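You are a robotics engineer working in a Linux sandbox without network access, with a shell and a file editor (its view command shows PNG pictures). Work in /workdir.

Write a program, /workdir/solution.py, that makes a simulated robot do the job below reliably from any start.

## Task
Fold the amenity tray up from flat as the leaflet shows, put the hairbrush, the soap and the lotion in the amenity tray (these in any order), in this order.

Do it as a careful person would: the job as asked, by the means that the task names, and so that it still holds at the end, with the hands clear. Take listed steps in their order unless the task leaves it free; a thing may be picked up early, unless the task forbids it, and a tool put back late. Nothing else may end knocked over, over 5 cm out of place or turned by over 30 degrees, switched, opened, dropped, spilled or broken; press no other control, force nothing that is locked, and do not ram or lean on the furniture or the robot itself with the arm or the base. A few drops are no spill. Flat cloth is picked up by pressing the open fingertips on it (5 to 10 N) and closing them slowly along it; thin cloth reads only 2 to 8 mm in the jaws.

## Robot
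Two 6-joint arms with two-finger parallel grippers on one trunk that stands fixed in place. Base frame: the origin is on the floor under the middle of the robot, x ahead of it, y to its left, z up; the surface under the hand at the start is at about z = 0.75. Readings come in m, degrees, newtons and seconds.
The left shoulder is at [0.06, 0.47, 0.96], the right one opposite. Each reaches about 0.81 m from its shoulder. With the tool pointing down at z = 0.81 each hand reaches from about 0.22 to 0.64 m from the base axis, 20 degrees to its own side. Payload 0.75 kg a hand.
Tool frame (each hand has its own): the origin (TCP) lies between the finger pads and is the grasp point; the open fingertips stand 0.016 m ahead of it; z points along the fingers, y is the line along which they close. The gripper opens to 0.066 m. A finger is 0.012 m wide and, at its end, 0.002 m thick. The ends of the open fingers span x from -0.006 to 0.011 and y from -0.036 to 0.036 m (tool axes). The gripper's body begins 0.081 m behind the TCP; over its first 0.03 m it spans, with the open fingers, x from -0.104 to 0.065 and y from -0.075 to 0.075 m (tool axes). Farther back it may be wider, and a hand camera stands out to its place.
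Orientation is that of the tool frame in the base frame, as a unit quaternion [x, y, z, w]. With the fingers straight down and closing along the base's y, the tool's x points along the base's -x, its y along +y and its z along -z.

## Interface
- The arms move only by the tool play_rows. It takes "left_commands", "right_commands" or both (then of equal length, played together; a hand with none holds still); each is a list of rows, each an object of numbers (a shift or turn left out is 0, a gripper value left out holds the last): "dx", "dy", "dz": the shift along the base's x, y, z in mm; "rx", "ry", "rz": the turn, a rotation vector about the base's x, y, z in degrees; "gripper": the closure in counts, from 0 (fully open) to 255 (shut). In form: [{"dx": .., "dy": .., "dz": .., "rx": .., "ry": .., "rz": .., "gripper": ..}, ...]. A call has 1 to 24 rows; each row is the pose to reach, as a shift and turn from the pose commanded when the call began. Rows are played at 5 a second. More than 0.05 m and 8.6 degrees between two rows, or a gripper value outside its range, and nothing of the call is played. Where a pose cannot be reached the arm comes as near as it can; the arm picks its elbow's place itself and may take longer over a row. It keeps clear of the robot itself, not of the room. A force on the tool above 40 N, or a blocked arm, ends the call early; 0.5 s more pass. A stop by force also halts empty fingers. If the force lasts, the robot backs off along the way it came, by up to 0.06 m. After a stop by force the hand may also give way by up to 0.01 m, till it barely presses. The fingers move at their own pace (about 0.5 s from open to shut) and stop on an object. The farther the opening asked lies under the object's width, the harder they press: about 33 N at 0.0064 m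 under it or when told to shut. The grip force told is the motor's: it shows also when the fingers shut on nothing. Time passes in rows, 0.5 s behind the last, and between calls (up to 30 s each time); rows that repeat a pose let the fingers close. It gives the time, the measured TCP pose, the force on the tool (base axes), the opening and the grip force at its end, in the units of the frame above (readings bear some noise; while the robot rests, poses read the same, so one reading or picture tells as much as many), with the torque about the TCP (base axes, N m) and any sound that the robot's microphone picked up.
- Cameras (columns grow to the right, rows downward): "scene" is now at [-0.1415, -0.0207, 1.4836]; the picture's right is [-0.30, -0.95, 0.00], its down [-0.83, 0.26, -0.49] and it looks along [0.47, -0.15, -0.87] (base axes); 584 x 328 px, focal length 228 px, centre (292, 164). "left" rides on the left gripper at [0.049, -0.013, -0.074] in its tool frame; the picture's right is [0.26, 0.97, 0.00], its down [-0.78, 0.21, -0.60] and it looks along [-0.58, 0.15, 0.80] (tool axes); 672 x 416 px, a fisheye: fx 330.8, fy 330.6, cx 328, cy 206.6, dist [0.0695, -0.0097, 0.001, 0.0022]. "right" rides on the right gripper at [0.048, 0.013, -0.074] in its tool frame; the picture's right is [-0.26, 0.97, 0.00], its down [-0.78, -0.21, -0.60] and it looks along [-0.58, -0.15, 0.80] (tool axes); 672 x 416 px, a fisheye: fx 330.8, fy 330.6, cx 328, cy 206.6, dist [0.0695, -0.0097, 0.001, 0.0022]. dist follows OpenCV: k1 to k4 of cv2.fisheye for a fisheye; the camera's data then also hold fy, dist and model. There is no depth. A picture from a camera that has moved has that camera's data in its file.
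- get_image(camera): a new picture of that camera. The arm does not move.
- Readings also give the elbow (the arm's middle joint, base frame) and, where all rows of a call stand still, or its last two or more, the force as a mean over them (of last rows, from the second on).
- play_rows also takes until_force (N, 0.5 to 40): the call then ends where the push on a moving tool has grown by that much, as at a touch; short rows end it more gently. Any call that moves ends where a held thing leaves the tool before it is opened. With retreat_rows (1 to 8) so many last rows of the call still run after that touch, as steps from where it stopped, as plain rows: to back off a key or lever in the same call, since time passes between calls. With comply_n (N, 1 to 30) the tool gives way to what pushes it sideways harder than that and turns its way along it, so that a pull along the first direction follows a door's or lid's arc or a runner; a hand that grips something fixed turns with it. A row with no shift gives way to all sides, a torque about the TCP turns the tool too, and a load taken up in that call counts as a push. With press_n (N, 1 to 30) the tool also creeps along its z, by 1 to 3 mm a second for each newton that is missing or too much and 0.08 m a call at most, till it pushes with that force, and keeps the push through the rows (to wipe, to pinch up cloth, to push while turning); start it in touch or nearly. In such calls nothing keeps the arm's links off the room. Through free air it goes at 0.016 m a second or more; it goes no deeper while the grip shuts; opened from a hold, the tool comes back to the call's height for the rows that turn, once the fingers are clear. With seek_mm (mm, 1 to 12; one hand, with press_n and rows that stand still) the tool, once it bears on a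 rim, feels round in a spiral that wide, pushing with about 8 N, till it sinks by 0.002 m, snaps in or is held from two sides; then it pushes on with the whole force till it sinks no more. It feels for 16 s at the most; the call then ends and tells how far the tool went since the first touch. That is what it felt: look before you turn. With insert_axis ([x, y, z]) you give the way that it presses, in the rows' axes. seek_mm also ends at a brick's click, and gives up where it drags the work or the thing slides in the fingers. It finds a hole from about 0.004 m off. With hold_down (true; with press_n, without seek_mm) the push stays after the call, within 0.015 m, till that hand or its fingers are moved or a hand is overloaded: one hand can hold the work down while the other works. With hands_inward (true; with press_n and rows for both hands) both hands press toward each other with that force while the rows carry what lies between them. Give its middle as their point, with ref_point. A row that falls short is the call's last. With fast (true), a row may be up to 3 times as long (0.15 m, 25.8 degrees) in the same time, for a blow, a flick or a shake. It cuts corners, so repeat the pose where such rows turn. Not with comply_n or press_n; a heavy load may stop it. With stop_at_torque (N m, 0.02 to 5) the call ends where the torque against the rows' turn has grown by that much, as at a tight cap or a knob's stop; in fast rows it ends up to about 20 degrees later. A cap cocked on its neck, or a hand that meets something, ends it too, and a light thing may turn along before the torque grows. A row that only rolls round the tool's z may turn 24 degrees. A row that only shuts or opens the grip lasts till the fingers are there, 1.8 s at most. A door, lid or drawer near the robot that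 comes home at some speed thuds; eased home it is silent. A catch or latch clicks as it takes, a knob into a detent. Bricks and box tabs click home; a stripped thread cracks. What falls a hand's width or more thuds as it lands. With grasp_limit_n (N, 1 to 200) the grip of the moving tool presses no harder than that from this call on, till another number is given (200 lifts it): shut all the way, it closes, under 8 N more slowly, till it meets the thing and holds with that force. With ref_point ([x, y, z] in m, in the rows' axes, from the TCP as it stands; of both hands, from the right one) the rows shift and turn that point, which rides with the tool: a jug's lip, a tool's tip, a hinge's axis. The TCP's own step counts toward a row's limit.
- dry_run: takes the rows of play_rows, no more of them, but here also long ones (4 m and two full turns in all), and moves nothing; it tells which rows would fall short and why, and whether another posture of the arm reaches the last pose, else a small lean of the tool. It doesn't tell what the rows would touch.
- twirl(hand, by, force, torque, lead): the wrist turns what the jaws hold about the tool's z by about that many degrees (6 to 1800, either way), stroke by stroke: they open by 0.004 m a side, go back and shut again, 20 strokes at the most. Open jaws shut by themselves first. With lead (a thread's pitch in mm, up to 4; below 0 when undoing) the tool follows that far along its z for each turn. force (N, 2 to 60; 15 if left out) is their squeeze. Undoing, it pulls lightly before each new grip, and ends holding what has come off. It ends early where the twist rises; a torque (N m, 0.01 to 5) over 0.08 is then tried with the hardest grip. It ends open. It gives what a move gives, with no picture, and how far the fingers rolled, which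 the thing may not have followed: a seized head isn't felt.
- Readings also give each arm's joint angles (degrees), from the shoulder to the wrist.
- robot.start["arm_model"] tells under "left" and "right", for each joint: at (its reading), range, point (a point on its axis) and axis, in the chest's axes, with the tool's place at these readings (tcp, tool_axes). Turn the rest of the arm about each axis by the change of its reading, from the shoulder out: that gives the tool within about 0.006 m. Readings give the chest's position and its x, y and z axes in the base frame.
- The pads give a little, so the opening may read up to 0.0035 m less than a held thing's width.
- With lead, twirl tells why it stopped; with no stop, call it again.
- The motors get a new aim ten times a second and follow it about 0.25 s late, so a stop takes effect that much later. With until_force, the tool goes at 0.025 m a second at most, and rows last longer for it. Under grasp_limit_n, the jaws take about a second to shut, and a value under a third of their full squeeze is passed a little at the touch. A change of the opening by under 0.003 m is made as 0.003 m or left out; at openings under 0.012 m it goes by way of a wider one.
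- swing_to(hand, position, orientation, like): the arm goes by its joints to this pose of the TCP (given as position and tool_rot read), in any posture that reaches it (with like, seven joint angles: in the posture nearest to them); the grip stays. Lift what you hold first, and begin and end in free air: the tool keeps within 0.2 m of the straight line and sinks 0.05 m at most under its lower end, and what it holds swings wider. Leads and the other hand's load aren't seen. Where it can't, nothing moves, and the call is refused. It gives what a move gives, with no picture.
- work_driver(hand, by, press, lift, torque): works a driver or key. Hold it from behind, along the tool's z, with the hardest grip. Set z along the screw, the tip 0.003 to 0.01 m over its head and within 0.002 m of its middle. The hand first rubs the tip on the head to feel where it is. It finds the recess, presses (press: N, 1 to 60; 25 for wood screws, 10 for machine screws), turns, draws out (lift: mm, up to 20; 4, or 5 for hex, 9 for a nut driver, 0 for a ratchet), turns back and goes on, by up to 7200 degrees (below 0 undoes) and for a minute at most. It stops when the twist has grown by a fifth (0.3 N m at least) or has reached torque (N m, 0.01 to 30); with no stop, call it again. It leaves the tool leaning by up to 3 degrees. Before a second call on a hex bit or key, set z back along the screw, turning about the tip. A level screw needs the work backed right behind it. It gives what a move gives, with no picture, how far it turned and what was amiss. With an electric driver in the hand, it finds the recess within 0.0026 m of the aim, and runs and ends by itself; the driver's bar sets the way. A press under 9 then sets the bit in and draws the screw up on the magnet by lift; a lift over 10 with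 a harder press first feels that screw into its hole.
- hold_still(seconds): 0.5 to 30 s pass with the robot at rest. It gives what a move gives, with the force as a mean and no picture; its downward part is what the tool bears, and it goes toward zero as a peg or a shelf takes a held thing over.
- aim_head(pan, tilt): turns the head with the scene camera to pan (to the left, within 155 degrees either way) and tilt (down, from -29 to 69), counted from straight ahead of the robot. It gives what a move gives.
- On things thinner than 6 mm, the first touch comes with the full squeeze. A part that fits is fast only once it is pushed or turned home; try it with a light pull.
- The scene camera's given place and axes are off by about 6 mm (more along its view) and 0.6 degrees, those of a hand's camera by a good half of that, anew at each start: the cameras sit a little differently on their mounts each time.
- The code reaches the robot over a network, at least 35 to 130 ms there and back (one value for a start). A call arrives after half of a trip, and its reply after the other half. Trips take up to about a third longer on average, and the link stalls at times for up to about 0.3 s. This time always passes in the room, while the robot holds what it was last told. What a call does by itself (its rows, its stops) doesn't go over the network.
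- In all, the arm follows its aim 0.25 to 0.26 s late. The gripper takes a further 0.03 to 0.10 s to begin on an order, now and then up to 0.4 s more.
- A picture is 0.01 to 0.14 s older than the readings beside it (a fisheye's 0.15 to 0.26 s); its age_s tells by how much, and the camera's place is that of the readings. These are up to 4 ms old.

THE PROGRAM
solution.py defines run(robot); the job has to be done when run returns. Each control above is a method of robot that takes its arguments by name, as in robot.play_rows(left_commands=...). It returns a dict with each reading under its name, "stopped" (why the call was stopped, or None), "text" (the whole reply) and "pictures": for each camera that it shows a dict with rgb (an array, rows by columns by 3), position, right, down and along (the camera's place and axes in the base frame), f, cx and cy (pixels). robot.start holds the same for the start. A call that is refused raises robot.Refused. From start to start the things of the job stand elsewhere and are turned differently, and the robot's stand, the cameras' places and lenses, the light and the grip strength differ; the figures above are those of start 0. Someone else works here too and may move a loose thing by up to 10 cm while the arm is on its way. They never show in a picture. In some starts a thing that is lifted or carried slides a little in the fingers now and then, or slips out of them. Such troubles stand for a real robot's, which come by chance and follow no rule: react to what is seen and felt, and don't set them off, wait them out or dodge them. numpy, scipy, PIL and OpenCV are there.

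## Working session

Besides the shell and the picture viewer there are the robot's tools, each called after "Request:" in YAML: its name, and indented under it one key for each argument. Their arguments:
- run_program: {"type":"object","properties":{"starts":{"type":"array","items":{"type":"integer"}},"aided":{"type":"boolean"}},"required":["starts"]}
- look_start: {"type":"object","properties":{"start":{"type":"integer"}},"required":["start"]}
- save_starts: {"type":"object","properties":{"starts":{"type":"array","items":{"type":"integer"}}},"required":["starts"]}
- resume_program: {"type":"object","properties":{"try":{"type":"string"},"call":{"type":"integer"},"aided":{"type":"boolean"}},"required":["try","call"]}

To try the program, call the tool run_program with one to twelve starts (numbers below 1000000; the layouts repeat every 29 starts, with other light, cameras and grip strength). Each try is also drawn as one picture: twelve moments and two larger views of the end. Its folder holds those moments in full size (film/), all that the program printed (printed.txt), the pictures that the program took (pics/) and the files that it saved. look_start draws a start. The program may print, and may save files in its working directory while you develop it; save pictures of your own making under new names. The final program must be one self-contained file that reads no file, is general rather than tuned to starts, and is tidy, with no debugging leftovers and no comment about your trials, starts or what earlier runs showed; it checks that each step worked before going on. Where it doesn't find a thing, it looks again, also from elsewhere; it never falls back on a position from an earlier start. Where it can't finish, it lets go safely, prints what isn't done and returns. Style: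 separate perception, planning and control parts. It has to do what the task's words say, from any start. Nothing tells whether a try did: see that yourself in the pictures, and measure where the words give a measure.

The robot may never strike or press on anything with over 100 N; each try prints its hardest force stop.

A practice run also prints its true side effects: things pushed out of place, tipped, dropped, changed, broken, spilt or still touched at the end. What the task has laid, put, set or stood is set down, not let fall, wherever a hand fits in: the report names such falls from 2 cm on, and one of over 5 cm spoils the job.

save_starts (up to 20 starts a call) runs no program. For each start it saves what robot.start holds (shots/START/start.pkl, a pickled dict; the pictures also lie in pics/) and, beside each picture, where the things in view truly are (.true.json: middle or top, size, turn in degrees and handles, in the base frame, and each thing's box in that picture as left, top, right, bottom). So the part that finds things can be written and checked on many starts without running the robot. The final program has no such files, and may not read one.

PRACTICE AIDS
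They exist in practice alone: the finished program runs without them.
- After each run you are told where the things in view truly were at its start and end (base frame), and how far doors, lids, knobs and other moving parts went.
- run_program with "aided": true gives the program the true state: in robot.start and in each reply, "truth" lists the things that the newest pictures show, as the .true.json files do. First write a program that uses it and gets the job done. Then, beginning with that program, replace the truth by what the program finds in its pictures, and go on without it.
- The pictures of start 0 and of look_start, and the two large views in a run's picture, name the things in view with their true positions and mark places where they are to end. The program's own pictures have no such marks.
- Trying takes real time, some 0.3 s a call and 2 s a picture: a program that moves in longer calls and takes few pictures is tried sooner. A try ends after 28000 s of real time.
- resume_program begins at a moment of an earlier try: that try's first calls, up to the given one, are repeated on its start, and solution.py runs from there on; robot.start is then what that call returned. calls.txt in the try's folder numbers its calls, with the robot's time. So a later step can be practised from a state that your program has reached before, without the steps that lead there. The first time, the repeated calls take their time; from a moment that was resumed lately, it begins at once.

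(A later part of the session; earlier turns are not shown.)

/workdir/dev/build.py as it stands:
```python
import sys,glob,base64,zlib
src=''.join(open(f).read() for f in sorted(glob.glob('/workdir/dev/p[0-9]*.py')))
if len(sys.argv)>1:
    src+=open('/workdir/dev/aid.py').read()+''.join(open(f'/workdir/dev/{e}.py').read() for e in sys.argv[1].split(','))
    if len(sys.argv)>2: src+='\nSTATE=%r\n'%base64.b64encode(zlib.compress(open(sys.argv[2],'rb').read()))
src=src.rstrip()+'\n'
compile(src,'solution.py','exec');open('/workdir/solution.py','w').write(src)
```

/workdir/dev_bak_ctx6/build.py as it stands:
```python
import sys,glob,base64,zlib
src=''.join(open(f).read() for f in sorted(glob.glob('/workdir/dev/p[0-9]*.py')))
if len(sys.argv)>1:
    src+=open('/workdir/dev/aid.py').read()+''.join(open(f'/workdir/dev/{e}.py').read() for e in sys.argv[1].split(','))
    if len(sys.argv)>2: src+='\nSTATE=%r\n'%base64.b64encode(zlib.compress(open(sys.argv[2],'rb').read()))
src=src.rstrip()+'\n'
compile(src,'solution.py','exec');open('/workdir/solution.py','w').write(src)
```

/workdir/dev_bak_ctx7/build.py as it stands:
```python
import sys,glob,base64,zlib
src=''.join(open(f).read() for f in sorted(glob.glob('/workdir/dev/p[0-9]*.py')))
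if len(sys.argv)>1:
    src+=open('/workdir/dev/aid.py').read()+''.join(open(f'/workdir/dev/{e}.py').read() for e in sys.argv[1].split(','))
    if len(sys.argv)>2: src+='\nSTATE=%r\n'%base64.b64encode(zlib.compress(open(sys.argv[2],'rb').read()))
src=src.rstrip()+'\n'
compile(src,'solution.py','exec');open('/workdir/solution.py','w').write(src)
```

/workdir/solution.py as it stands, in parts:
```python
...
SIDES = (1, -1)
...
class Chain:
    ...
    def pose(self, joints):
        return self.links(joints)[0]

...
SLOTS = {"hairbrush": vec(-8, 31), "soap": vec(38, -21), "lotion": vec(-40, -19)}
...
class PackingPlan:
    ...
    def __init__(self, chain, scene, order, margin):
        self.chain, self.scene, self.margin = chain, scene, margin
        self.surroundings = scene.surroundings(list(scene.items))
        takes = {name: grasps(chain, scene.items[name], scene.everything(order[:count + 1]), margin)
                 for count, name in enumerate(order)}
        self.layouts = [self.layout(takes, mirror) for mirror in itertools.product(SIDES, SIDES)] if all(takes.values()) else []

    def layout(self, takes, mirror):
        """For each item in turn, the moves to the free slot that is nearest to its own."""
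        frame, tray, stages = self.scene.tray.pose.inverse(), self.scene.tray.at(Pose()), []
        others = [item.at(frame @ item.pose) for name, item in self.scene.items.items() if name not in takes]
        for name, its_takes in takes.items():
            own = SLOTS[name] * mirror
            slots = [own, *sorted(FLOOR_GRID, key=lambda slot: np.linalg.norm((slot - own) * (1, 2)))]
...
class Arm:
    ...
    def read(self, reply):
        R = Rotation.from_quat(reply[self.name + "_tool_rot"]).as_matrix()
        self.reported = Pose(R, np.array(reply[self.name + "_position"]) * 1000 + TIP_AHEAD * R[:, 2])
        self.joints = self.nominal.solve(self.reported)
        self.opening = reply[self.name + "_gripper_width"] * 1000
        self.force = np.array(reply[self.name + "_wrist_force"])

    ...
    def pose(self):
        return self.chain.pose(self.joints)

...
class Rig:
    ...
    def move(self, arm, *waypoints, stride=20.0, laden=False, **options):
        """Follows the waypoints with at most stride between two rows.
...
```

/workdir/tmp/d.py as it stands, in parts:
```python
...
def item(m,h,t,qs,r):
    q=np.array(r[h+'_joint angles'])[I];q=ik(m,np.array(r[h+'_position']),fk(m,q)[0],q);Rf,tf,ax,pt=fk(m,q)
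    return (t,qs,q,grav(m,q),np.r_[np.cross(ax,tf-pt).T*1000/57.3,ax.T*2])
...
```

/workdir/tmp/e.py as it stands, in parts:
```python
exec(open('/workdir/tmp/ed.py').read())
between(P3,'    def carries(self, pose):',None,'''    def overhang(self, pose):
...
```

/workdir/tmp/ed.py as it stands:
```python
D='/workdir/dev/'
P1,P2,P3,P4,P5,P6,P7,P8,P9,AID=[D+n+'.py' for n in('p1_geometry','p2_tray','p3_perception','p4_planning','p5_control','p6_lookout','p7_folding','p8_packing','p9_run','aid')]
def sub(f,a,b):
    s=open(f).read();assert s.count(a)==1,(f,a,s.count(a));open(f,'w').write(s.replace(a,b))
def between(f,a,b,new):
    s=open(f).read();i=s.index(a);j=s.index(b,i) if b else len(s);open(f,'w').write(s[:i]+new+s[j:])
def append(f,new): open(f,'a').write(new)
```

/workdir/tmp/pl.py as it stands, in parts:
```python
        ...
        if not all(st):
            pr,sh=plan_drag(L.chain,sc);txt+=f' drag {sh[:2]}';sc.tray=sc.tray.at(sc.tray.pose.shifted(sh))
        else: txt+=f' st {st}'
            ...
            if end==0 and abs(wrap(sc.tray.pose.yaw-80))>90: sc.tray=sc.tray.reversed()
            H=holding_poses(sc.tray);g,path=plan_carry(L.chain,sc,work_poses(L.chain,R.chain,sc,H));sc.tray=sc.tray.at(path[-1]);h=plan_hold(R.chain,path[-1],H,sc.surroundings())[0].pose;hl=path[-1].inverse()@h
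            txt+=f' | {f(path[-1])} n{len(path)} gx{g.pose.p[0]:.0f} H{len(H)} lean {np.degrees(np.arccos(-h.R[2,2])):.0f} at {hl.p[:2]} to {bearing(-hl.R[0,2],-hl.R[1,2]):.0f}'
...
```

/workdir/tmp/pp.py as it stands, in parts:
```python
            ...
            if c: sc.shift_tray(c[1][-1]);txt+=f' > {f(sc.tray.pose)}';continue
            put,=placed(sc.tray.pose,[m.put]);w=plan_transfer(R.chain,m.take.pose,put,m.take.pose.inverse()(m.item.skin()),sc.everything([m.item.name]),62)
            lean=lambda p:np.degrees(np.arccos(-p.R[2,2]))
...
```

```bash
cd /workdir; sed -i 's/plan_drag(L.chain,sc)/plan_drag(L.chain,sc,20)/; s/H,sc.surroundings())\[0\]/H,sc.surroundings(),3)[0]/' tmp/pl.py; sed -i 's/put,=placed(sc.tray.pose,\[m.put\]);w=plan_transfer(R.chain,m.take.pose,put,/put,ent=placed(sc.tray.pose,[m.put,m.entry]);w=plan_transfer(R.chain,m.take.pose,ent,/' tmp/pp.py; (python3 tmp/pp.py $(seq 0 14) > tmp/pp_a.txt 2>&1 &) ; timeout 560 python3 tmp/pp.py $(seq 15 28) > tmp/pp_b.txt 2>&1; sleep 15; cat tmp/pp_a.txt tmp/pp_b.txt | sed 's/ brush ([^)]*)//; s/ h[0-9]* t[0-9]*//g' | cut -c1-170
```

```text
0 x0 292 (395 125 72) > (376 -36 90) |h -8,31 l0/18 g9 |s 38,-24 l0/0 g7 |l -40,-19 l0/0 g14 12s
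1 x0 279 (375 65 65) |h 8,-31 l12/22 g7 |s -38,24 l0/0 g7 |l 10,10 l24/24 g13 17s
/workdir/tmp/pp.py:13: RuntimeWarning: invalid value encountered in arccos
  lean=lambda p:np.degrees(np.arccos(-p.R[2,2]))
2 x0 218 (395 115 72) > (340 -12 66) |h -8,31 l0/18 g9 |s 38,-24 l0/0 g7 |l -40,-19 l0/0 g14 14s
3 x0 283 (395 125 72) > (364 -12 90) |h -8,31 l0/18 g9 |s 38,-24 l0/9 g11 |l -40,-19 l0/0 g14 8s
4 x0 230 (375 155 72) > (340 24 66) |h -8,31 l0/18 g9 |s 38,-24 l0/9 g15 |l -40,-19 l0/0 g14 12s
5 x0 221 (375 115 72) > (340 -12 6) |h -8,31 l0/18 g9 |s 38,-24 l0/0 g7 |l -40,-19 l0/0 g14 14s
6 x0 239 (375 115 72) > (340 -12 78) |h -8,31 l0/18 g9 |s 38,-24 l0/0 g7 |l -40,-19 l0/0 g14 13s
7 x0 382 (455 125 80) > (460 -60 86) |h -8,31 l12/22 g7 |s 38,-24 l0/9 g15 |l -40,-19 l0/0 g14 20s
8 x0 211 (375 155 72) > (340 72 18) |h -8,31 l0/18 g9 |s 38,-24 l12/15 g6 |l -40,-19 l0/0 g14 18s
9 x0 344 (425 125 72) > (436 12 78) |h 8,-31 l12/22 g7 |s -40,20 l12/15 g8 |l 10,10 l12/12 g16 13s
10 x0 273 (395 125 72) > (364 -24 78) |h -8,31 l0/18 g9 |s 38,-24 l0/0 g7 |l -40,-19 l0/0 g14 13s
11 x0 218 (375 115 72) > (340 -12 66) |h -8,31 l0/18 g9 |s 38,-24 l12/15 g14 |l -40,-19 l0/0 g14 15s
12 x0 339 (425 125 72) > (424 -60 90) |h -8,31 l0/18 g9 |s 38,-24 l0/9 g11 |l -40,-19 l0/0 g14 11s
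13 x0 337 (425 125 72) > (424 36 6) |h -8,31 l0/18 g9 |s 38,-24 l12/15 g6 |l -40,-19 l12/12 g12 12s
14 x0 381 (455 125 80) > (460 0 2) |h -8,31 l0/18 g9 |s 38,-24 l12/15 g6 |l -40,-19 l0/0 g14 17s
15 x0 334 (415 125 72) > (412 12 90) |h -8,31 l12/22 g7 |s 38,-24 l12/15 g15 |l -40,-19 l0/0 g14 12s
16 x0 219 (375 115 72) > (340 60 18) |h -8,31 l0/18 g9 |s 38,-24 l0/9 g11 |l -40,-19 l0/0 g14 14s
17 x0 211 (375 115 72) > (340 -12 42) |h -8,31 l0/18 g9 |s 38,-24 l0/0 g7 |l -40,-19 l0/0 g14 16s
18 x0 349 (435 125 72) > (460 36 6) |h 8,31 l12/22 g7 |s -38,-24 l12/12 g5 |l 10,-20 l24/24 g10 45s
19 x0 322 (405 125 72) > (412 -60 78) |h -8,31 l0/18 g9 |s 38,-24 l0/0 g7 |l -40,-19 l0/0 g14 10s
20 x0 367 (445 125 80) > (448 -12 86) |h -8,31 l12/22 g7 |s 38,-24 l12/15 g14 |l -40,-19 l0/0 g14 24s
21 x0 329 (415 135 72) > (412 72 6) |h 8,31 l24/30 g5 |s -38,-24 l12/12 g5 |l 10,-20 l24/24 g10 50s
22 x0 216 (375 115 72) > (340 -12 66) |h -8,31 l0/18 g9 |s 38,-24 l0/0 g7 |l -40,-19 l0/0 g14 9s
23 x0 206 (375 115 72) > (340 -12 30) |h -8,31 l0/18 g9 |s 38,-24 l0/0 g7 |l -40,-19 l0/0 g14 14s
24 x0 296 (395 125 72) > (376 -36 90) |h -8,31 l0/18 g9 |s 38,-24 l0/0 g7 |l -40,-19 l0/0 g14 12s
25 x0 321 (405 125 72) > (424 60 6) |l 40,-19 l24/24 g11 |h -8,31 l12/22 g7 |s -20,-25 l12/15 g5 44s
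26 x0 211 (375 115 72) > (340 -12 66) |h -8,31 l0/18 g9 |s 38,-24 l0/0 g7 |l -40,-19 l0/0 g14 12s
27 x0 215 (375 115 72) > (340 -12 66) |l 40,-19 l0/0 g10 |h -8,31 l12/22 g7 |s -20,-25 l24/26 g7 18s
28 x0 280 (395 125 72) > (364 -12 90) |h -8,31 l0/18 g9 |s 38,-24 l0/9 g11 |l -40,-19 l0/0 g14 16s
```

```bash
cd /workdir; python3 - <<'E'
exec(open('/workdir/tmp/ed.py').read())
sub(P4,'''        self.layouts = [self.layout(takes, mirror) for mirror in itertools.product(SIDES, SIDES)] if all(takes.values()) else []
''','''        layouts = [self.layout(takes, mirror) for mirror in itertools.product(SIDES, SIDES)] if all(takes.values()) else []
        self.layouts = sorted(filter(all, layouts), key=self.displacement)

    @staticmethod
    def displacement(stages):
        """How far the items of a layout lie from their own slots, in steps that ignore small differences."""
        return sum(np.linalg.norm(np.abs(move.stowed.pose.p[:2]) - np.abs(SLOTS[move.item.name])) // 5 for move, *_ in stages)
''')
E
python3 tmp/pp.py 1 9 27 2>&1| sed 's/ brush ([^)]*)//; s/ h[0-9]* t[0-9]*//g' | cut -c1-170; python3 dev/build.py e1; python3 -m pyflakes solution.py 2>/dev/null | head
```

```text
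1 x0 279 (375 65 65) |h 8,-31 l12/22 g7 |s -38,24 l0/0 g7 |l 40,19 l24/24 g11 16s
9 x0 344 (425 125 72) > (436 12 78) |h 8,-31 l12/22 g7 |s -38,24 l0/0 g7 |l 40,19 l24/24 g11 10s
27 x0 215 (375 115 72) > (340 -12 66) |l 40,-19 l0/0 g10 |h 10,30 l24/30 g6 |s -40,-25 l24/26 g6 17s
```

Request:
run_program:
  starts: [58,61,70,71,72,73,74,75,77,78,83,85]
  aided: true

```text
start 58: the program ran to its end; ended at 1485 s after 663 calls; force stops 0; side effects: none; picture: runs/083_start58/film.png
truly, at the start (base frame, m): amenity tray middle [0.47, 0.234, 0.751], turned -136.0 degrees; hairbrush middle [0.452, -0.266, 0.768], turned 112.0 degrees; amenity tray inside top [0.473, 0.231, 0.753], turned -136.0 degrees; soap middle [0.39, -0.333, 0.769], turned 112.0 degrees; lotion middle [0.357, -0.25, 0.795], turned 112.0 degrees; toiletries board middle [0.408, -0.283, 0.754], turned 112.0 degrees; amenity tray right front ear middle [0.327, 0.208, 0.751], turned to 0.0 degrees (shut 90.0, open 0.0); amenity tray right inner wall middle [0.344, 0.11, 0.751], turned to -0.0 degrees (shut 90.0, open 0.0); amenity tray right wall top middle [0.363, 0.129, 0.751], turned to -0.0 degrees (shut 90.0, open 0.0); amenity tray right back ear middle [0.441, 0.091, 0.751], turned to -0.0 degrees (shut 90.0, open 0.0); amenity tray right outer wall middle [0.382, 0.148, 0.751], turned to 0.0 degrees (shut 90.0, open 0.0); folding leaflet middle [0.635, -0.217, 0.883], turned -89.0 degrees; amenity tray front wall middle [0.412, 0.293, 0.751], turned to -0.0 degrees (shut 90.0, open 0.0); amenity tray back wall middle [0.528, 0.174, 0.751], turned to -0.0 degrees (shut 90.0, open 0.0); amenity tray left front ear middle [0.499, 0.377, 0.751], turned to -0.0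 degrees (shut 90.0, open 0.0); amenity tray left outer wall middle [0.558, 0.319, 0.751], turned to 0.0 degrees (shut 90.0, open 0.0)
truly, at the end (base frame, m): amenity tray middle [0.37, -0.038, 0.751], turned 85.0 degrees; hairbrush middle [0.341, -0.045, 0.763], turned -95.0 degrees; amenity tray inside top [0.366, -0.037, 0.753], turned 85.0 degrees; soap middle [0.395, -0.002, 0.764], turned 175.0 degrees; lotion middle [0.386, -0.081, 0.79], turned -13.0 degrees; teaspoon middle [0.335, -0.56, 0.757], turned -82.0 degrees; surface spray bottle trigger middle [0.57, -0.545, 0.93], turned to -0.0 degrees (shut 0.0, open 20.0); coaster middle [0.335, -0.695, 0.753], turned -90.0 degrees; toiletries board middle [0.408, -0.283, 0.754], turned 112.0 degrees; sponge middle [0.425, -0.68, 0.766]; surface spray bottle middle [0.6, -0.54, 0.862], turned 10.0 degrees; amenity tray left wall top middle [0.361, -0.132, 0.8], turned to 89.9 degrees (shut 90.0, open 0.0); amenity tray left back ear middle [0.328, -0.129, 0.774], turned to 89.5 degrees (shut 90.0, open 0.0); amenity tray left outer wall middle [0.361, -0.136, 0.776], turned to 89.4 degrees (shut 90.0, open 0.0); amenity tray left inner wall middle [0.362, -0.129, 0.776], turned to 89.2 degrees (shut 90.0, open 0.0)
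truly, parts that move: amenity tray right front ear turns from 90 (shut) to 0 (open) degrees: 0 at the start, -25.6 to 142.5 on the way, 89.5 at the end; amenity tray right inner wall turns from 90 (shut) to 0 (open) degrees: -0 at the start, -0 to 107.3 on the way, 88.8 at the end; amenity tray right wall top turns from 90 (shut) to 0 (open) degrees: -0 at the start, -0 to 99.7 on the way, 90.4 at the end; amenity tray right back ear turns from 90 (shut) to 0 (open) degrees: -0 at the start, -56.6 to 137.9 on the way, 89.5 at the end; amenity tray right outer wall turns from 90 (shut) to 0 (open) degrees: 0 at the start, -0.1 to 90.5 on the way, 89.4 at the end; amenity tray front wall turns from 90 (shut) to 0 (open) degrees: -0 at the start, -0 to 147.3 on the way, 89.4 at the end; amenity tray back wall turns from 90 (shut) to 0 (open) degrees: -0 at the start, -0 to 153.9 on the way, 89.8 at the end; amenity tray left front ear turns from 90 (shut) to 0 (open) degrees: -0 at the start, -25.6 to 136.4 on the way, 89.5 at the end

start 61: the program ran to its end; ended at 1488 s after 671 calls; force stops 0; side effects: none; picture: runs/083_start61/film.png
truly, at the start (base frame, m): amenity tray middle [0.457, 0.166, 0.751], turned 156.0 degrees; hairbrush middle [0.37, -0.226, 0.768], turned -114.0 degrees; amenity tray inside top [0.456, 0.162, 0.753], turned 156.0 degrees; soap middle [0.463, -0.223, 0.769], turned -114.0 degrees; lotion middle [0.426, -0.305, 0.795], turned -114.0 degrees; amenity tray right back ear middle [0.314, 0.141, 0.751], turned to -0.0 degrees (shut 90.0, open 0.0); amenity tray right outer wall middle [0.346, 0.216, 0.751], turned to 0.0 degrees (shut 90.0, open 0.0); amenity tray right wall top middle [0.321, 0.227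, 0.751], turned to -0.0 degrees (shut 90.0, open 0.0); amenity tray right inner wall middle [0.296, 0.238, 0.751], turned to -0.0 degrees (shut 90.0, open 0.0); amenity tray back wall middle [0.423, 0.09, 0.751], turned to -0.0 degrees (shut 90.0, open 0.0); amenity tray right front ear middle [0.381, 0.29, 0.751], turned to 0.0 degrees (shut 90.0, open 0.0); amenity tray front wall middle [0.491, 0.242, 0.751], turned to -0.0 degrees (shut 90.0, open 0.0); toiletries board middle [0.414, -0.245, 0.754], turned -114.0 degrees; amenity tray left back ear middle [0.534, 0.042, 0.751], turned to 0.0 degrees (shut 90.0, open 0.0); amenity tray left outer wall middle [0.569, 0.116, 0.751], turned to 0.0 degrees (shut 90.0, open 0.0); amenity tray left wall top middle [0.594, 0.105, 0.751], turned to -0.0 degrees (shut 90.0, open 0.0)
truly, at the end (base frame, m): amenity tray middle [0.366, -0.009, 0.751], turned -88.0 degrees; hairbrush middle [0.338, -0.016, 0.763], turned 91.0 degrees; amenity tray inside top [0.37, -0.009, 0.753], turned -88.0 degrees; soap middle [0.388, 0.029, 0.764], turned -179.0 degrees; lotion middle [0.384, -0.05, 0.79], turned 127.0 degrees; teaspoon middle [0.335, -0.56, 0.757], turned -82.0 degrees; surface spray bottle trigger middle [0.57, -0.545, 0.93], turned to -0.0 degrees (shut 0.0, open 20.0); coaster middle [0.335, -0.695, 0.753], turned -90.0 degrees; sponge middle [0.425, -0.68, 0.766]; toiletries board middle [0.414, -0.245, 0.754], turned -114.0 degrees; surface spray bottle middle [0.6, -0.54, 0.862], turned 10.0 degrees; amenity tray right wall top middle [0.368, -0.105, 0.8], turned to 90.3 degrees (shut 90.0, open 0.0); amenity tray right front ear middle [0.335, -0.105, 0.774], turned to 89.5 degrees (shut 90.0, open 0.0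); amenity tray right outer wall middle [0.368, -0.108, 0.776], turned to 89.4 degrees (shut 90.0, open 0.0); right desk drawer middle [0.466, -0.389, 0.628], slid to 0.0 (shut 0.0, open 0.36); amenity tray right inner wall middle [0.368, -0.101, 0.776], turned to 88.8 degrees (shut 90.0, open 0.0)
truly, parts that move: amenity tray right back ear turns from 90 (shut) to 0 (open) degrees: -0 at the start, -27.8 to 138.8 on the way, 89.5 at the end; amenity tray right outer wall turns from 90 (shut) to 0 (open) degrees: 0 at the start, -0.1 to 90.5 on the way, 89.4 at the end; amenity tray right wall top turns from 90 (shut) to 0 (open) degrees: -0 at the start, -0.1 to 98.7 on the way, 90.3 at the end; amenity tray right inner wall turns from 90 (shut) to 0 (open) degrees: -0 at the start, -0 to 106.8 on the way, 88.8 at the end; amenity tray back wall turns from 90 (shut) to 0 (open) degrees: -0 at the start, -0 to 148.4 on the way, 89.4 at the end; amenity tray right front ear turns from 90 (shut) to 0 (open) degrees: 0 at the start, -19 to 143.7 on the way, 89.5 at the end; amenity tray front wall turns from 90 (shut) to 0 (open) degrees: -0 at the start, -0 to 144.9 on the way, 90.1 at the end; amenity tray left back ear turns from 90 (shut) to 0 (open) degrees: 0 at the start, -27.8 to 145.4 on the way, 89.5 at the end

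start 70: the program ran to its end; ended at 1433 s after 657 calls; force stops 0; side effects: none; picture: runs/083_start70/film.png
truly, at the start (base frame, m): amenity tray middle [0.489, 0.083, 0.751], turned -82.0 degrees; hairbrush middle [0.409, -0.333, 0.768], turned -105.0 degrees; amenity tray inside top [0.493, 0.083, 0.753], turned -82.0 degrees; soap middle [0.499, -0.316, 0.769], turned -105.0 degrees; lotion middle [0.476, -0.402, 0.795], turned -105.0 degrees; amenity tray front wall middle [0.407, 0.072, 0.751], turned to -0.0 degrees (shut 90.0, open 0.0); amenity tray right front ear middle [0.424, -0.048, 0.751], turned to 0.0 degrees (shut 90.0, open 0.0); amenity tray left front ear middle [0.392, 0.192, 0.751], turned to -0.0 degrees (shut 90.0, open 0.0); amenity tray right outer wall middle [0.505, -0.039, 0.751], turned to 0.0 degrees (shut 90.0, open 0.0); amenity tray right wall top middle [0.509, -0.066, 0.751], turned to -0.0 degrees (shut 90.0, open 0.0); toiletries board middle [0.455, -0.345, 0.754], turned -105.0 degrees; amenity tray left outer wall middle [0.473, 0.204, 0.751], turned to 0.0 degrees (shut 90.0, open 0.0); amenity tray right inner wall middle [0.513, -0.092, 0.751], turned to -0.0 degrees (shut 90.0, open 0.0); amenity tray left wall top middle [0.469, 0.231, 0.751], turned to -0.0 degrees (shut 90.0, open 0.0); amenity tray back wall middle [0.572, 0.094, 0.751], turned to -0.0 degrees (shut 90.0, open 0.0); amenity tray left inner wall middle [0.466, 0.258, 0.751], turned to -0.0 degrees (shut 90.0, open 0.0)
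truly, at the end (base frame, m): amenity tray middle [0.412, -0.057, 0.751], turned 90.0 degrees; hairbrush middle [0.384, -0.065, 0.763], turned 90.0 degrees; amenity tray inside top [0.408, -0.057, 0.753], turned 90.0 degrees; soap middle [0.435, -0.016, 0.764], turned -180.0 degrees; lotion middle [0.431, -0.094, 0.79], turned 165.0 degrees; teaspoon middle [0.385, -0.61, 0.757], turned -82.0 degrees; toiletries board middle [0.455, -0.345, 0.754], turned -105.0 degrees; surface spray bottle trigger middle [0.62, -0.595, 0.93], turned to -0.0 degrees (shut 0.0, open 20.0); coaster middle [0.385, -0.745, 0.753], turned -90.0 degrees; amenity tray left wall top middle [0.412, -0.152, 0.799], turned to 91.5 degrees (shut 90.0, open 0.0); amenity tray left back ear middle [0.378, -0.152, 0.774], turned to 89.5 degrees (shut 90.0, open 0.0); sponge middle [0.475, -0.73, 0.766]; amenity tray left outer wall middle [0.412, -0.155, 0.776], turned to 89.4 degrees (shut 90.0, open 0.0); amenity tray left inner wall middle [0.412, -0.148, 0.776], turned to 87.6 degrees (shut 90.0, open 0.0); surface spray bottle middle [0.65, -0.59, 0.862], turned 10.0 degrees
truly, parts that move: amenity tray front wall turns from 90 (shut) to 0 (open) degrees: -0 at the start, -0 to 149.9 on the way, 89.4 at the end; amenity tray right front ear turns from 90 (shut) to 0 (open) degrees: 0 at the start, -33.5 to 143 on the way, 89.5 at the end; amenity tray left front ear turns from 90 (shut) to 0 (open) degrees: -0 at the start, -33.5 to 139.2 on the way, 89.5 at the end; amenity tray right outer wall turns from 90 (shut) to 0 (open) degrees: 0 at the start, -0.1 to 90.5 on the way, 89.4 at the end; amenity tray right wall top turns from 90 (shut) to 0 (open) degrees: -0 at the start, -0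 to 99.7 on the way, 91.7 at the end; amenity tray left outer wall turns from 90 (shut) to 0 (open) degrees: 0 at the start, -0.1 to 90.5 on the way, 89.4 at the end; amenity tray right inner wall turns from 90 (shut) to 0 (open) degrees: -0 at the start, -0 to 110.5 on the way, 87.5 at the end; amenity tray left wall top turns from 90 (shut) to 0 (open) degrees: -0 at the start, -0 to 97.7 on the way, 91.5 at the end

start 71: the program ran to its end; ended at 1675 s after 733 calls; force stops 0; side effects: none; picture: runs/083_start71/film.png
truly, at the start (base frame, m): amenity tray middle [0.521, 0.186, 0.751], turned 14.0 degrees; hairbrush middle [0.445, -0.178, 0.768], turned -1.0 degrees; amenity tray inside top [0.52, 0.189, 0.753], turned 14.0 degrees; soap middle [0.407, -0.094, 0.769], turned -1.0 degrees; lotion middle [0.497, -0.096, 0.795], turned -1.0 degrees; amenity tray left wall top middle [0.375, 0.15, 0.751], turned to -0.0 degrees (shut 90.0, open 0.0); amenity tray left back ear middle [0.385, 0.237, 0.751], turned to 0.0 degrees (shut 90.0, open 0.0); amenity tray left outer wall middle [0.402, 0.157, 0.751], turned to 0.0 degrees (shut 90.0, open 0.0); amenity tray left inner wall middle [0.349, 0.144, 0.751], turned to -0.0 degrees (shut 90.0, open 0.0); amenity tray left front ear middle [0.423, 0.078, 0.751], turned to -0.0 degrees (shut 90.0, open 0.0); amenity tray back wall middle [0.501, 0.266, 0.751], turned to -0.0 degrees (shut 90.0, open 0.0); amenity tray front wall middle [0.541, 0.105, 0.751], turned to -0.0 degrees (shut 90.0, open 0.0); toiletries board middle [0.446, -0.13, 0.754], turned -1.0 degrees; amenity tray right back ear middle [0.619, 0.293, 0.751], turned to -0.0 degrees (shut 90.0, open 0.0); amenity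 tray right outer wall middle [0.64, 0.214, 0.751], turned to 0.0 degrees (shut 90.0, open 0.0); amenity tray right front ear middle [0.657, 0.134, 0.751], turned to 0.0 degrees (shut 90.0, open 0.0)
truly, at the end (base frame, m): amenity tray middle [0.433, 0.037, 0.751], turned 175.0 degrees; hairbrush middle [0.427, 0.063, 0.763], turned -5.0 degrees; amenity tray inside top [0.433, 0.033, 0.753], turned 175.0 degrees; soap middle [0.467, 0.01, 0.764], turned 85.0 degrees; lotion middle [0.39, 0.022, 0.79], turned -36.0 degrees; teaspoon middle [0.385, -0.56, 0.757], turned -82.0 degrees; coaster middle [0.385, -0.695, 0.753], turned -90.0 degrees; surface spray bottle trigger middle [0.62, -0.545, 0.93], turned to -0.0 degrees (shut 0.0, open 20.0); sponge middle [0.475, -0.68, 0.766]; surface spray bottle middle [0.65, -0.54, 0.862], turned 10.0 degrees
truly, parts that move: amenity tray left wall top turns from 90 (shut) to 0 (open) degrees: -0 at the start, -0.2 to 99.1 on the way, 91.5 at the end; amenity tray left back ear turns from 90 (shut) to 0 (open) degrees: 0 at the start, -34 to 144.8 on the way, 89.5 at the end; amenity tray left outer wall turns from 90 (shut) to 0 (open) degrees: 0 at the start, -0.1 to 90.5 on the way, 89.4 at the end; amenity tray left inner wall turns from 90 (shut) to 0 (open) degrees: -0 at the start, -0.1 to 110 on the way, 87.7 at the end; amenity tray left front ear turns from 90 (shut) to 0 (open) degrees: -0 at the start, -22 to 137.7 on the way, 89.5 at the end; amenity tray back wall turns from 90 (shut) to 0 (open) degrees: -0 at the start, -0 to 150 on the way, 89.4 at the end; amenity tray front wall turns from 90 (shut) to 0 (open) degrees: -0 at the start, -0 to 146 on the way, 89.9 at the end; amenity tray right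 back ear turns from 90 (shut) to 0 (open) degrees: -0 at the start, -34 to 138.8 on the way, 89.5 at the end

start 72: the program ran to its end; ended at 1618 s after 700 calls; force stops 0; side effects: none; picture: runs/083_start72/film.png
truly, at the start (base frame, m): amenity tray middle [0.557, 0.207, 0.751], turned -120.0 degrees; hairbrush middle [0.519, -0.159, 0.768], turned 98.0 degrees; amenity tray inside top [0.56, 0.205, 0.753], turned -120.0 degrees; soap middle [0.442, -0.21, 0.769], turned 98.0 degrees; lotion middle [0.43, -0.121, 0.795], turned 98.0 degrees; amenity tray right front ear middle [0.426, 0.143, 0.751], turned to 0.0 degrees (shut 90.0, open 0.0); amenity tray front wall middle [0.485, 0.248, 0.751], turned to -0.0 degrees (shut 90.0, open 0.0); toiletries board middle [0.471, -0.165, 0.754], turned 98.0 degrees; amenity tray right outer wall middle [0.496, 0.101, 0.751], turned to 0.0 degrees (shut 90.0, open 0.0); amenity tray right wall top middle [0.482, 0.077, 0.751], turned to -0.0 degrees (shut 90.0, open 0.0); amenity tray right inner wall middle [0.468, 0.054, 0.751], turned to -0.0 degrees (shut 90.0, open 0.0); amenity tray left front ear middle [0.546, 0.352, 0.751], turned to -0.0 degrees (shut 90.0, open 0.0); amenity tray right back ear middle [0.567, 0.061, 0.751], turned to -0.0 degrees (shut 90.0, open 0.0); amenity tray back wall middle [0.629, 0.165, 0.751], turned to -0.0 degrees (shut 90.0, open 0.0); amenity tray left outer wall middle [0.618, 0.313, 0.751], turned to 0.0 degrees (shut 90.0, open 0.0); amenity tray left wall top middle [0.632, 0.336, 0.751], turned to -0.0 degrees (shut 90.0, open 0.0)
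truly, at the end (base frame, m): amenity tray middle [0.462, -0.003, 0.751], turned 7.0 degrees; hairbrush middle [0.451, 0.026, 0.763], turned -174.0 degrees; amenity tray inside top [0.461, 0.001, 0.753], turned 7.0 degrees; soap middle [0.499, -0.024, 0.764], turned 98.0 degrees; lotion middle [0.424, -0.025, 0.79], turned -107.0 degrees; teaspoon middle [0.435, -0.51, 0.757], turned -82.0 degrees; coaster middle [0.435, -0.645, 0.753], turned -90.0 degrees; sponge middle [0.525, -0.63, 0.766]; surface spray bottle trigger middle [0.67, -0.495, 0.93], turned to -0.0 degrees (shut 0.0, open 20.0)
truly, parts that move: amenity tray right front ear turns from 90 (shut) to 0 (open) degrees: 0 at the start, -27.8 to 142.1 on the way, 89.5 at the end; amenity tray front wall turns from 90 (shut) to 0 (open) degrees: -0 at the start, -0 to 148.2 on the way, 89.4 at the end; amenity tray right outer wall turns from 90 (shut) to 0 (open) degrees: 0 at the start, -0.1 to 90.5 on the way, 89.4 at the end; amenity tray right wall top turns from 90 (shut) to 0 (open) degrees: -0 at the start, -0 to 99.2 on the way, 90.7 at the end; amenity tray right inner wall turns from 90 (shut) to 0 (open) degrees: -0 at the start, -0 to 110.4 on the way, 88.5 at the end; amenity tray left front ear turns from 90 (shut) to 0 (open) degrees: -0 at the start, -27.8 to 138.6 on the way, 89.5 at the end; amenity tray right back ear turns from 90 (shut) to 0 (open) degrees: -0 at the start, -23.6 to 138.3 on the way, 89.5 at the end; amenity tray back wall turns from 90 (shut) to 0 (open) degrees: -0 at the start, -0 to 146.6 on the way, 90.1 at the end

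start 73: the program ran to its end; ended at 1578 s after 718 calls; force stops 0; side effects: none; picture: runs/083_start73/film.png
truly, at the start (base frame, m): amenity tray middle [0.552, 0.193, 0.751], turned 84.0 degrees; hairbrush middle [0.411, -0.204, 0.768], turned -107.0 degrees; amenity tray inside top [0.549, 0.193, 0.753], turned 84.0 degrees; soap middle [0.502, -0.19, 0.769], turned -107.0 degrees; lotion middle [0.476, -0.277, 0.795], turned -107.0 degrees; amenity tray left back ear middle [0.459, 0.081, 0.751], turned to 0.0 degrees (shut 90.0, open 0.0); amenity tray back wall middle [0.47, 0.201, 0.751], turned to -0.0 degrees (shut 90.0, open 0.0); toiletries board middle [0.457, -0.218, 0.754], turned -107.0 degrees; amenity tray left outer wall middle [0.54, 0.071, 0.751], turned to 0.0 degrees (shut 90.0, open 0.0); amenity tray left wall top middle [0.537, 0.043, 0.751], turned to -0.0 degrees (shut 90.0, open 0.0); amenity tray left inner wall middle [0.534, 0.017, 0.751], turned to -0.0 degrees (shut 90.0, open 0.0); amenity tray right back ear middle [0.484, 0.321, 0.751], turned to -0.0 degrees (shut 90.0, open 0.0); amenity tray left front ear middle [0.621, 0.064, 0.751], turned to -0.0 degrees (shut 90.0, open 0.0); amenity tray right outer wall middle [0.565, 0.314, 0.751], turned to 0.0 degrees (shut 90.0, open 0.0); amenity tray front wall middle [0.635, 0.184, 0.751], turned to -0.0 degrees (shut 90.0, open 0.0); folding leaflet middle [0.679, -0.206, 0.883], turned -92.0 degrees
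truly, at the end (base frame, m): amenity tray middle [0.413, 0.012, 0.751], turned -89.0 degrees; hairbrush middle [0.385, 0.002, 0.763], turned -89.0 degrees; amenity tray inside top [0.417, 0.012, 0.753], turned -89.0 degrees; soap middle [0.434, 0.048, 0.764], turned 1.0 degrees; lotion middle [0.433, -0.03, 0.79], turned 136.0 degrees; teaspoon middle [0.385, -0.56, 0.757], turned -82.0 degrees; surface spray bottle trigger middle [0.62, -0.545, 0.93], turned to -0.0 degrees (shut 0.0, open 20.0); coaster middle [0.385, -0.695, 0.753], turned -90.0 degrees; sponge middle [0.475, -0.68, 0.766]; toiletries board middle [0.457, -0.218, 0.754], turned -107.0 degrees; surface spray bottle middle [0.65, -0.54, 0.862], turned 10.0 degrees
truly, parts that move: amenity tray left back ear turns from 90 (shut) to 0 (open) degrees: 0 at the start, -52.5 to 145.3 on the way, 89.5 at the end; amenity tray back wall turns from 90 (shut) to 0 (open) degrees: -0 at the start, -0 to 152.7 on the way, 89.4 at the end; amenity tray left outer wall turns from 90 (shut) to 0 (open) degrees: 0 at the start, -0.1 to 90.5 on the way, 89.4 at the end; amenity tray left wall top turns from 90 (shut) to 0 (open) degrees: -0 at the start, -0.1 to 98.9 on the way, 90.7 at the end; amenity tray left inner wall turns from 90 (shut) to 0 (open) degrees: -0 at the start, -0.1 to 108.9 on the way, 88.5 at the end; amenity tray right back ear turns from 90 (shut) to 0 (open) degrees: -0 at the start, -52.5 to 137.9 on the way, 89.5 at the end; amenity tray left front ear turns from 90 (shut) to 0 (open) degrees: -0 at the start, -23.8 to 136.9 on the way, 89.5 at the end; amenity tray right outer wall turns from 90 (shut) to 0 (open) degrees: 0 at the start, -0.1 to 90.5 on the way, 89.4 at the end

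start 74: the program ran to its end; ended at 1433 s after 628 calls; force stops 0; side effects: none; picture: runs/083_start74/film.png
truly, at the start (base frame, m): amenity tray middle [0.398, 0.246, 0.751], turned 67.0 degrees; hairbrush middle [0.393, -0.121, 0.768], turned 93.0 degrees; amenity tray inside top [0.395, 0.247, 0.753], turned 67.0 degrees; soap middle [0.312, -0.166, 0.769], turned 93.0 degrees; lotion middle [0.307, -0.076, 0.795], turned 93.0 degrees; toiletries board middle [0.345, -0.124, 0.754], turned 93.0 degrees; amenity tray left inner wall middle [0.331, 0.083, 0.751], turned to -0.0 degrees (shut 90.0, open 0.0); amenity tray left wall top middle [0.341, 0.107, 0.751], turned to -0.0 degrees (shut 90.0, open 0.0); amenity tray left front ear middle [0.428, 0.103, 0.751], turned to -0.0 degrees (shut 90.0, open 0.0); amenity tray left outer wall middle [0.352, 0.133, 0.751], turned to 0.0 degrees (shut 90.0, open 0.0); amenity tray left back ear middle [0.277, 0.166, 0.751], turned to 0.0 degrees (shut 90.0, open 0.0); amenity tray right outer wall middle [0.445, 0.359, 0.751], turned to 0.0 degrees (shut 90.0, open 0.0); amenity tray right wall top middle [0.456, 0.384, 0.751], turned to -0.0 degrees (shut 90.0, open 0.0); amenity tray right back ear middle [0.369, 0.389, 0.751], turned to -0.0 degrees (shut 90.0, open 0.0); amenity tray right inner wall middle [0.466, 0.409, 0.751], turned to -0.0 degrees (shut 90.0, open 0.0); folding leaflet middle [0.564, -0.264, 0.883], turned -83.0 degrees
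truly, at the end (base frame, m): amenity tray middle [0.338, 0.048, 0.751], turned -174.0 degrees; hairbrush middle [0.327, 0.076, 0.763], turned -174.0 degrees; amenity tray inside top [0.338, 0.044, 0.753], turned -174.0 degrees; soap middle [0.377, 0.026, 0.764], turned -84.0 degrees; lotion middle [0.299, 0.025, 0.79], turned -140.0 degrees; surface spray bottle trigger middle [0.52, -0.545, 0.93], turned to -0.0 degrees (shut 0.0, open 20.0); teaspoon middle [0.285, -0.56, 0.757], turned -82.0 degrees; sponge middle [0.375, -0.68, 0.766]; surface spray bottle middle [0.55, -0.54, 0.862], turned 10.0 degrees; coaster middle [0.285, -0.695, 0.753], turned -90.0 degrees; folding leaflet middle [0.564, -0.264, 0.883], turned -83.0 degrees; right desk drawer middle [0.416, -0.389, 0.628], slid to 0.0 (shut 0.0, open 0.36); kettle plug middle [0.558, -0.702, 0.783], turned -90.0 degrees; toiletries board middle [0.345, -0.124, 0.754], turned 93.0 degrees; kettle cord middle [0.581, -0.648, 0.762]; amenity tray front wall middle [0.332, 0.107, 0.776], turned to 90.0 degrees (shut 90.0, open 0.0)
truly, parts that move: amenity tray left inner wall turns from 90 (shut) to 0 (open) degrees: -0 at the start, -0 to 108.8 on the way, 87.5 at the end; amenity tray left wall top turns from 90 (shut) to 0 (open) degrees: -0 at the start, -0 to 99.7 on the way, 91.6 at the end; amenity tray left front ear turns from 90 (shut) to 0 (open) degrees: -0 at the start, -39.3 to 136 on the way, 89.5 at the end; amenity tray left outer wall turns from 90 (shut) to 0 (open) degrees: 0 at the start, -0.1 to 90.5 on the way, 89.4 at the end; amenity tray left back ear turns from 90 (shut) to 0 (open) degrees: 0 at the start, -27.8 to 143.8 on the way, 89.5 at the end; amenity tray right outer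 wall turns from 90 (shut) to 0 (open) degrees: 0 at the start, -0.1 to 90.5 on the way, 89.4 at the end; amenity tray right wall top turns from 90 (shut) to 0 (open) degrees: -0 at the start, -0.1 to 98.5 on the way, 90.6 at the end; amenity tray right back ear turns from 90 (shut) to 0 (open) degrees: -0 at the start, -27.8 to 136 on the way, 89.5 at the end

start 75: the program ran to its end; ended at 1321 s after 569 calls; force stops 0; side effects: none; picture: runs/083_start75/film.png
truly, at the start (base frame, m): amenity tray middle [0.396, 0.113, 0.751], turned 65.0 degrees; hairbrush middle [0.315, -0.233, 0.768], turned -72.0 degrees; amenity tray inside top [0.393, 0.114, 0.753], turned 65.0 degrees; soap middle [0.382, -0.169, 0.769], turned -72.0 degrees; lotion middle [0.41, -0.254, 0.795], turned -72.0 degrees; toiletries board middle [0.361, -0.218, 0.754], turned -72.0 degrees; amenity tray left inner wall middle [0.32, -0.047, 0.751], turned to -0.0 degrees (shut 90.0, open 0.0); amenity tray left wall top middle [0.332, -0.023, 0.751], turned to -0.0 degrees (shut 90.0, open 0.0); amenity tray back wall middle [0.321, 0.148, 0.751], turned to -0.0 degrees (shut 90.0, open 0.0); amenity tray left front ear middle [0.418, -0.032, 0.751], turned to -0.0 degrees (shut 90.0, open 0.0); amenity tray left outer wall middle [0.344, 0.002, 0.751], turned to 0.0 degrees (shut 90.0, open 0.0); amenity tray left back ear middle [0.271, 0.039, 0.751], turned to 0.0 degrees (shut 90.0, open 0.0); amenity tray front wall middle [0.471, 0.077, 0.751], turned to -0.0 degrees (shut 90.0, open 0.0); amenity tray right back ear middle [0.374, 0.257, 0.751], turned to -0.0 degrees (shut 90.0, open 0.0); amenity tray right outer wall middle [0.449, 0.223, 0.751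], turned to 0.0 degrees (shut 90.0, open 0.0); folding leaflet middle [0.583, -0.287, 0.883], turned -93.0 degrees
truly, at the end (base frame, m): amenity tray middle [0.348, 0.126, 0.751], turned 64.0 degrees; hairbrush middle [0.315, -0.233, 0.768], turned -72.0 degrees; amenity tray inside top [0.345, 0.128, 0.753], turned 64.0 degrees; soap middle [0.382, -0.169, 0.769], turned -72.0 degrees; lotion middle [0.41, -0.254, 0.795], turned -72.0 degrees; surface spray bottle trigger middle [0.52, -0.595, 0.93], turned to -0.0 degrees (shut 0.0, open 20.0); teaspoon middle [0.285, -0.61, 0.757], turned -82.0 degrees; amenity tray right inner wall middle [0.403, 0.241, 0.81], turned to 72.6 degrees (shut 90.0, open 0.0); amenity tray right wall top middle [0.407, 0.249, 0.787], turned to 1.3 degrees (shut 90.0, open 0.0); amenity tray right back ear middle [0.358, 0.231, 0.777], turned to 82.3 degrees (shut 90.0, open 0.0); surface spray bottle middle [0.55, -0.59, 0.862], turned 10.0 degrees; toiletries board middle [0.361, -0.218, 0.754], turned -72.0 degrees; amenity tray right outer wall middle [0.398, 0.231, 0.768], turned to 43.8 degrees (shut 90.0, open 0.0); sponge middle [0.375, -0.73, 0.766]; coaster middle [0.285, -0.745, 0.753], turned -90.0 degrees; folding leaflet middle [0.583, -0.287, 0.883], turned -93.0 degrees
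truly, parts that move: amenity tray left inner wall turns from 90 (shut) to 0 (open) degrees: -0 at the start, -0 to -0 on the way, -0 at the end; amenity tray left wall top turns from 90 (shut) to 0 (open) degrees: -0 at the start, -0 to -0 on the way, 0 at the end; amenity tray back wall turns from 90 (shut) to 0 (open) degrees: -0 at the start, -0 to 149 on the way, 84.1 at the end; amenity tray left front ear turns from 90 (shut) to 0 (open) degrees: -0 at the start, -62.9 to 0.1 on the way, -34.5 at the end; amenity tray left outer wall turns from 90 (shut) to 0 (open) degrees: 0 at the start, 0 to 0.4 on the way, 0.3 at the end; amenity tray left back ear turns from 90 (shut) to 0 (open) degrees: 0 at the start, -29.9 to 0.1 on the way, -14.4 at the end; amenity tray front wall turns from 90 (shut) to 0 (open) degrees: -0 at the start, -0 to 155.3 on the way, 87.1 at the end; amenity tray right back ear turns from 90 (shut) to 0 (open) degrees: -0 at the start, -29.9 to 138.4 on the way, 82.3 at the end

start 77: the program ran to its end; ended at 1511 s after 669 calls; force stops 0; side effects: none; picture: runs/083_start77/film.png
truly, at the start (base frame, m): amenity tray middle [0.511, 0.139, 0.751], turned 82.0 degrees; hairbrush middle [0.459, -0.383, 0.768], turned -11.0 degrees; amenity tray inside top [0.507, 0.14, 0.753], turned 82.0 degrees; soap middle [0.435, -0.293, 0.769], turned -11.0 degrees; lotion middle [0.523, -0.311, 0.795], turned -11.0 degrees; amenity tray back wall middle [0.429, 0.15, 0.751], turned to -0.0 degrees (shut 90.0, open 0.0); amenity tray left back ear middle [0.414, 0.031, 0.751], turned to 0.0 degrees (shut 90.0, open 0.0); amenity tray left outer wall middle [0.495, 0.018, 0.751], turned to 0.0 degrees (shut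 90.0, open 0.0); amenity tray right back ear middle [0.446, 0.27, 0.751], turned to -0.0 degrees (shut 90.0, open 0.0); amenity tray left wall top middle [0.492, -0.009, 0.751], turned to -0.0 degrees (shut 90.0, open 0.0); amenity tray left inner wall middle [0.488, -0.036, 0.751], turned to -0.0 degrees (shut 90.0, open 0.0); amenity tray right outer wall middle [0.527, 0.261, 0.751], turned to 0.0 degrees (shut 90.0, open 0.0); amenity tray front wall middle [0.594, 0.128, 0.751], turned to -0.0 degrees (shut 90.0, open 0.0); amenity tray left front ear middle [0.576, 0.009, 0.751], turned to -0.0 degrees (shut 90.0, open 0.0); amenity tray right wall top middle [0.531, 0.288, 0.751], turned to -0.0 degrees (shut 90.0, open 0.0); amenity tray right inner wall middle [0.535, 0.315, 0.751], turned to -0.0 degrees (shut 90.0, open 0.0)
truly, at the end (base frame, m): amenity tray middle [0.398, -0.05, 0.751], turned -91.0 degrees; hairbrush middle [0.37, -0.058, 0.763], turned -91.0 degrees; amenity tray inside top [0.402, -0.05, 0.753], turned -91.0 degrees; soap middle [0.42, -0.012, 0.764], turned 179.0 degrees; lotion middle [0.417, -0.091, 0.79], turned -131.0 degrees; teaspoon middle [0.385, -0.66, 0.757], turned -82.0 degrees; toiletries board middle [0.468, -0.335, 0.754], turned -11.0 degrees; surface spray bottle trigger middle [0.62, -0.645, 0.93], turned to -0.0 degrees (shut 0.0, open 20.0); amenity tray right wall top middle [0.397, -0.145, 0.799], turned to 91.3 degrees (shut 90.0, open 0.0); amenity tray right front ear middle [0.364, -0.144, 0.774], turned to 89.5 degrees (shut 90.0, open 0.0); amenity tray right outer wall middle [0.397, -0.148, 0.776], turned to 89.4 degrees (shut 90.0, open 0.0); amenity tray right inner wall middle [0.397, -0.141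, 0.776], turned to 87.9 degrees (shut 90.0, open 0.0); coaster middle [0.385, -0.795, 0.753], turned -90.0 degrees
truly, parts that move: amenity tray back wall turns from 90 (shut) to 0 (open) degrees: -0 at the start, -0 to 158.6 on the way, 89.4 at the end; amenity tray left back ear turns from 90 (shut) to 0 (open) degrees: 0 at the start, -64.8 to 143.8 on the way, 89.5 at the end; amenity tray left outer wall turns from 90 (shut) to 0 (open) degrees: 0 at the start, -0.1 to 90.5 on the way, 89.4 at the end; amenity tray right back ear turns from 90 (shut) to 0 (open) degrees: -0 at the start, -64.8 to 137.5 on the way, 89.5 at the end; amenity tray left wall top turns from 90 (shut) to 0 (open) degrees: -0 at the start, -0 to 99.6 on the way, 91.3 at the end; amenity tray left inner wall turns from 90 (shut) to 0 (open) degrees: -0 at the start, -0 to 107.1 on the way, 87.9 at the end; amenity tray right outer wall turns from 90 (shut) to 0 (open) degrees: 0 at the start, -0.2 to 90.5 on the way, 89.4 at the end; amenity tray front wall turns from 90 (shut) to 0 (open) degrees: -0 at the start, -0 to 143.9 on the way, 89.9 at the end

start 78: the program ran to its end; ended at 1493 s after 673 calls; force stops 0; side effects: none; picture: runs/083_start78/film.png
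truly, at the start (base frame, m): amenity tray middle [0.487, 0.126, 0.751], turned -75.0 degrees; hairbrush middle [0.496, -0.263, 0.768], turned 0.0 degrees; amenity tray inside top [0.491, 0.127, 0.753], turned -75.0 degrees; soap middle [0.456, -0.18, 0.769], turned 0.0 degrees; lotion middle [0.546, -0.18, 0.795], turned 0.0 degrees; amenity tray front wall middle [0.407, 0.104, 0.751], turned to -0.0 degrees (shut 90.0, open 0.0); amenity tray left front ear middle [0.377, 0.221, 0.751], turned to -0.0 degrees (shut 90.0, open 0.0); amenity tray right front ear middle [0.439, -0.012, 0.751], turned to 0.0 degrees (shut 90.0, open 0.0); amenity tray left outer wall middle [0.456, 0.244, 0.751], turned to 0.0 degrees (shut 90.0, open 0.0); amenity tray left wall top middle [0.449, 0.27, 0.751], turned to -0.0 degrees (shut 90.0, open 0.0); amenity tray right outer wall middle [0.519, 0.007, 0.751], turned to 0.0 degrees (shut 90.0, open 0.0); amenity tray left inner wall middle [0.442, 0.296, 0.751], turned to -0.0 degrees (shut 90.0, open 0.0); toiletries board middle [0.496, -0.215, 0.754], turned 0.0 degrees; amenity tray right wall top middle [0.526, -0.019, 0.751], turned to -0.0 degrees (shut 90.0, open 0.0); amenity tray back wall middle [0.568, 0.147, 0.751], turned to -0.0 degrees (shut 90.0, open 0.0); amenity tray left back ear middle [0.535, 0.263, 0.751], turned to 0.0 degrees (shut 90.0, open 0.0)
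truly, at the end (base frame, m): amenity tray middle [0.46, -0.011, 0.751], turned 86.0 degrees; hairbrush middle [0.485, -0.025, 0.763], turned -94.0 degrees; amenity tray inside top [0.456, -0.01, 0.753], turned 86.0 degrees; soap middle [0.439, 0.024, 0.764], turned -4.0 degrees; lotion middle [0.437, -0.05, 0.769], turned 176.0 degrees; teaspoon middle [0.435, -0.61, 0.757], turned -82.0 degrees; coaster middle [0.435, -0.745, 0.753], turned -90.0 degrees; surface spray bottle trigger middle [0.67, -0.595, 0.93], turned to -0.0 degrees (shut 0.0, open 20.0); toiletries board middle [0.496, -0.215, 0.754], turned 0.0 degrees; sponge middle [0.525, -0.73, 0.766]
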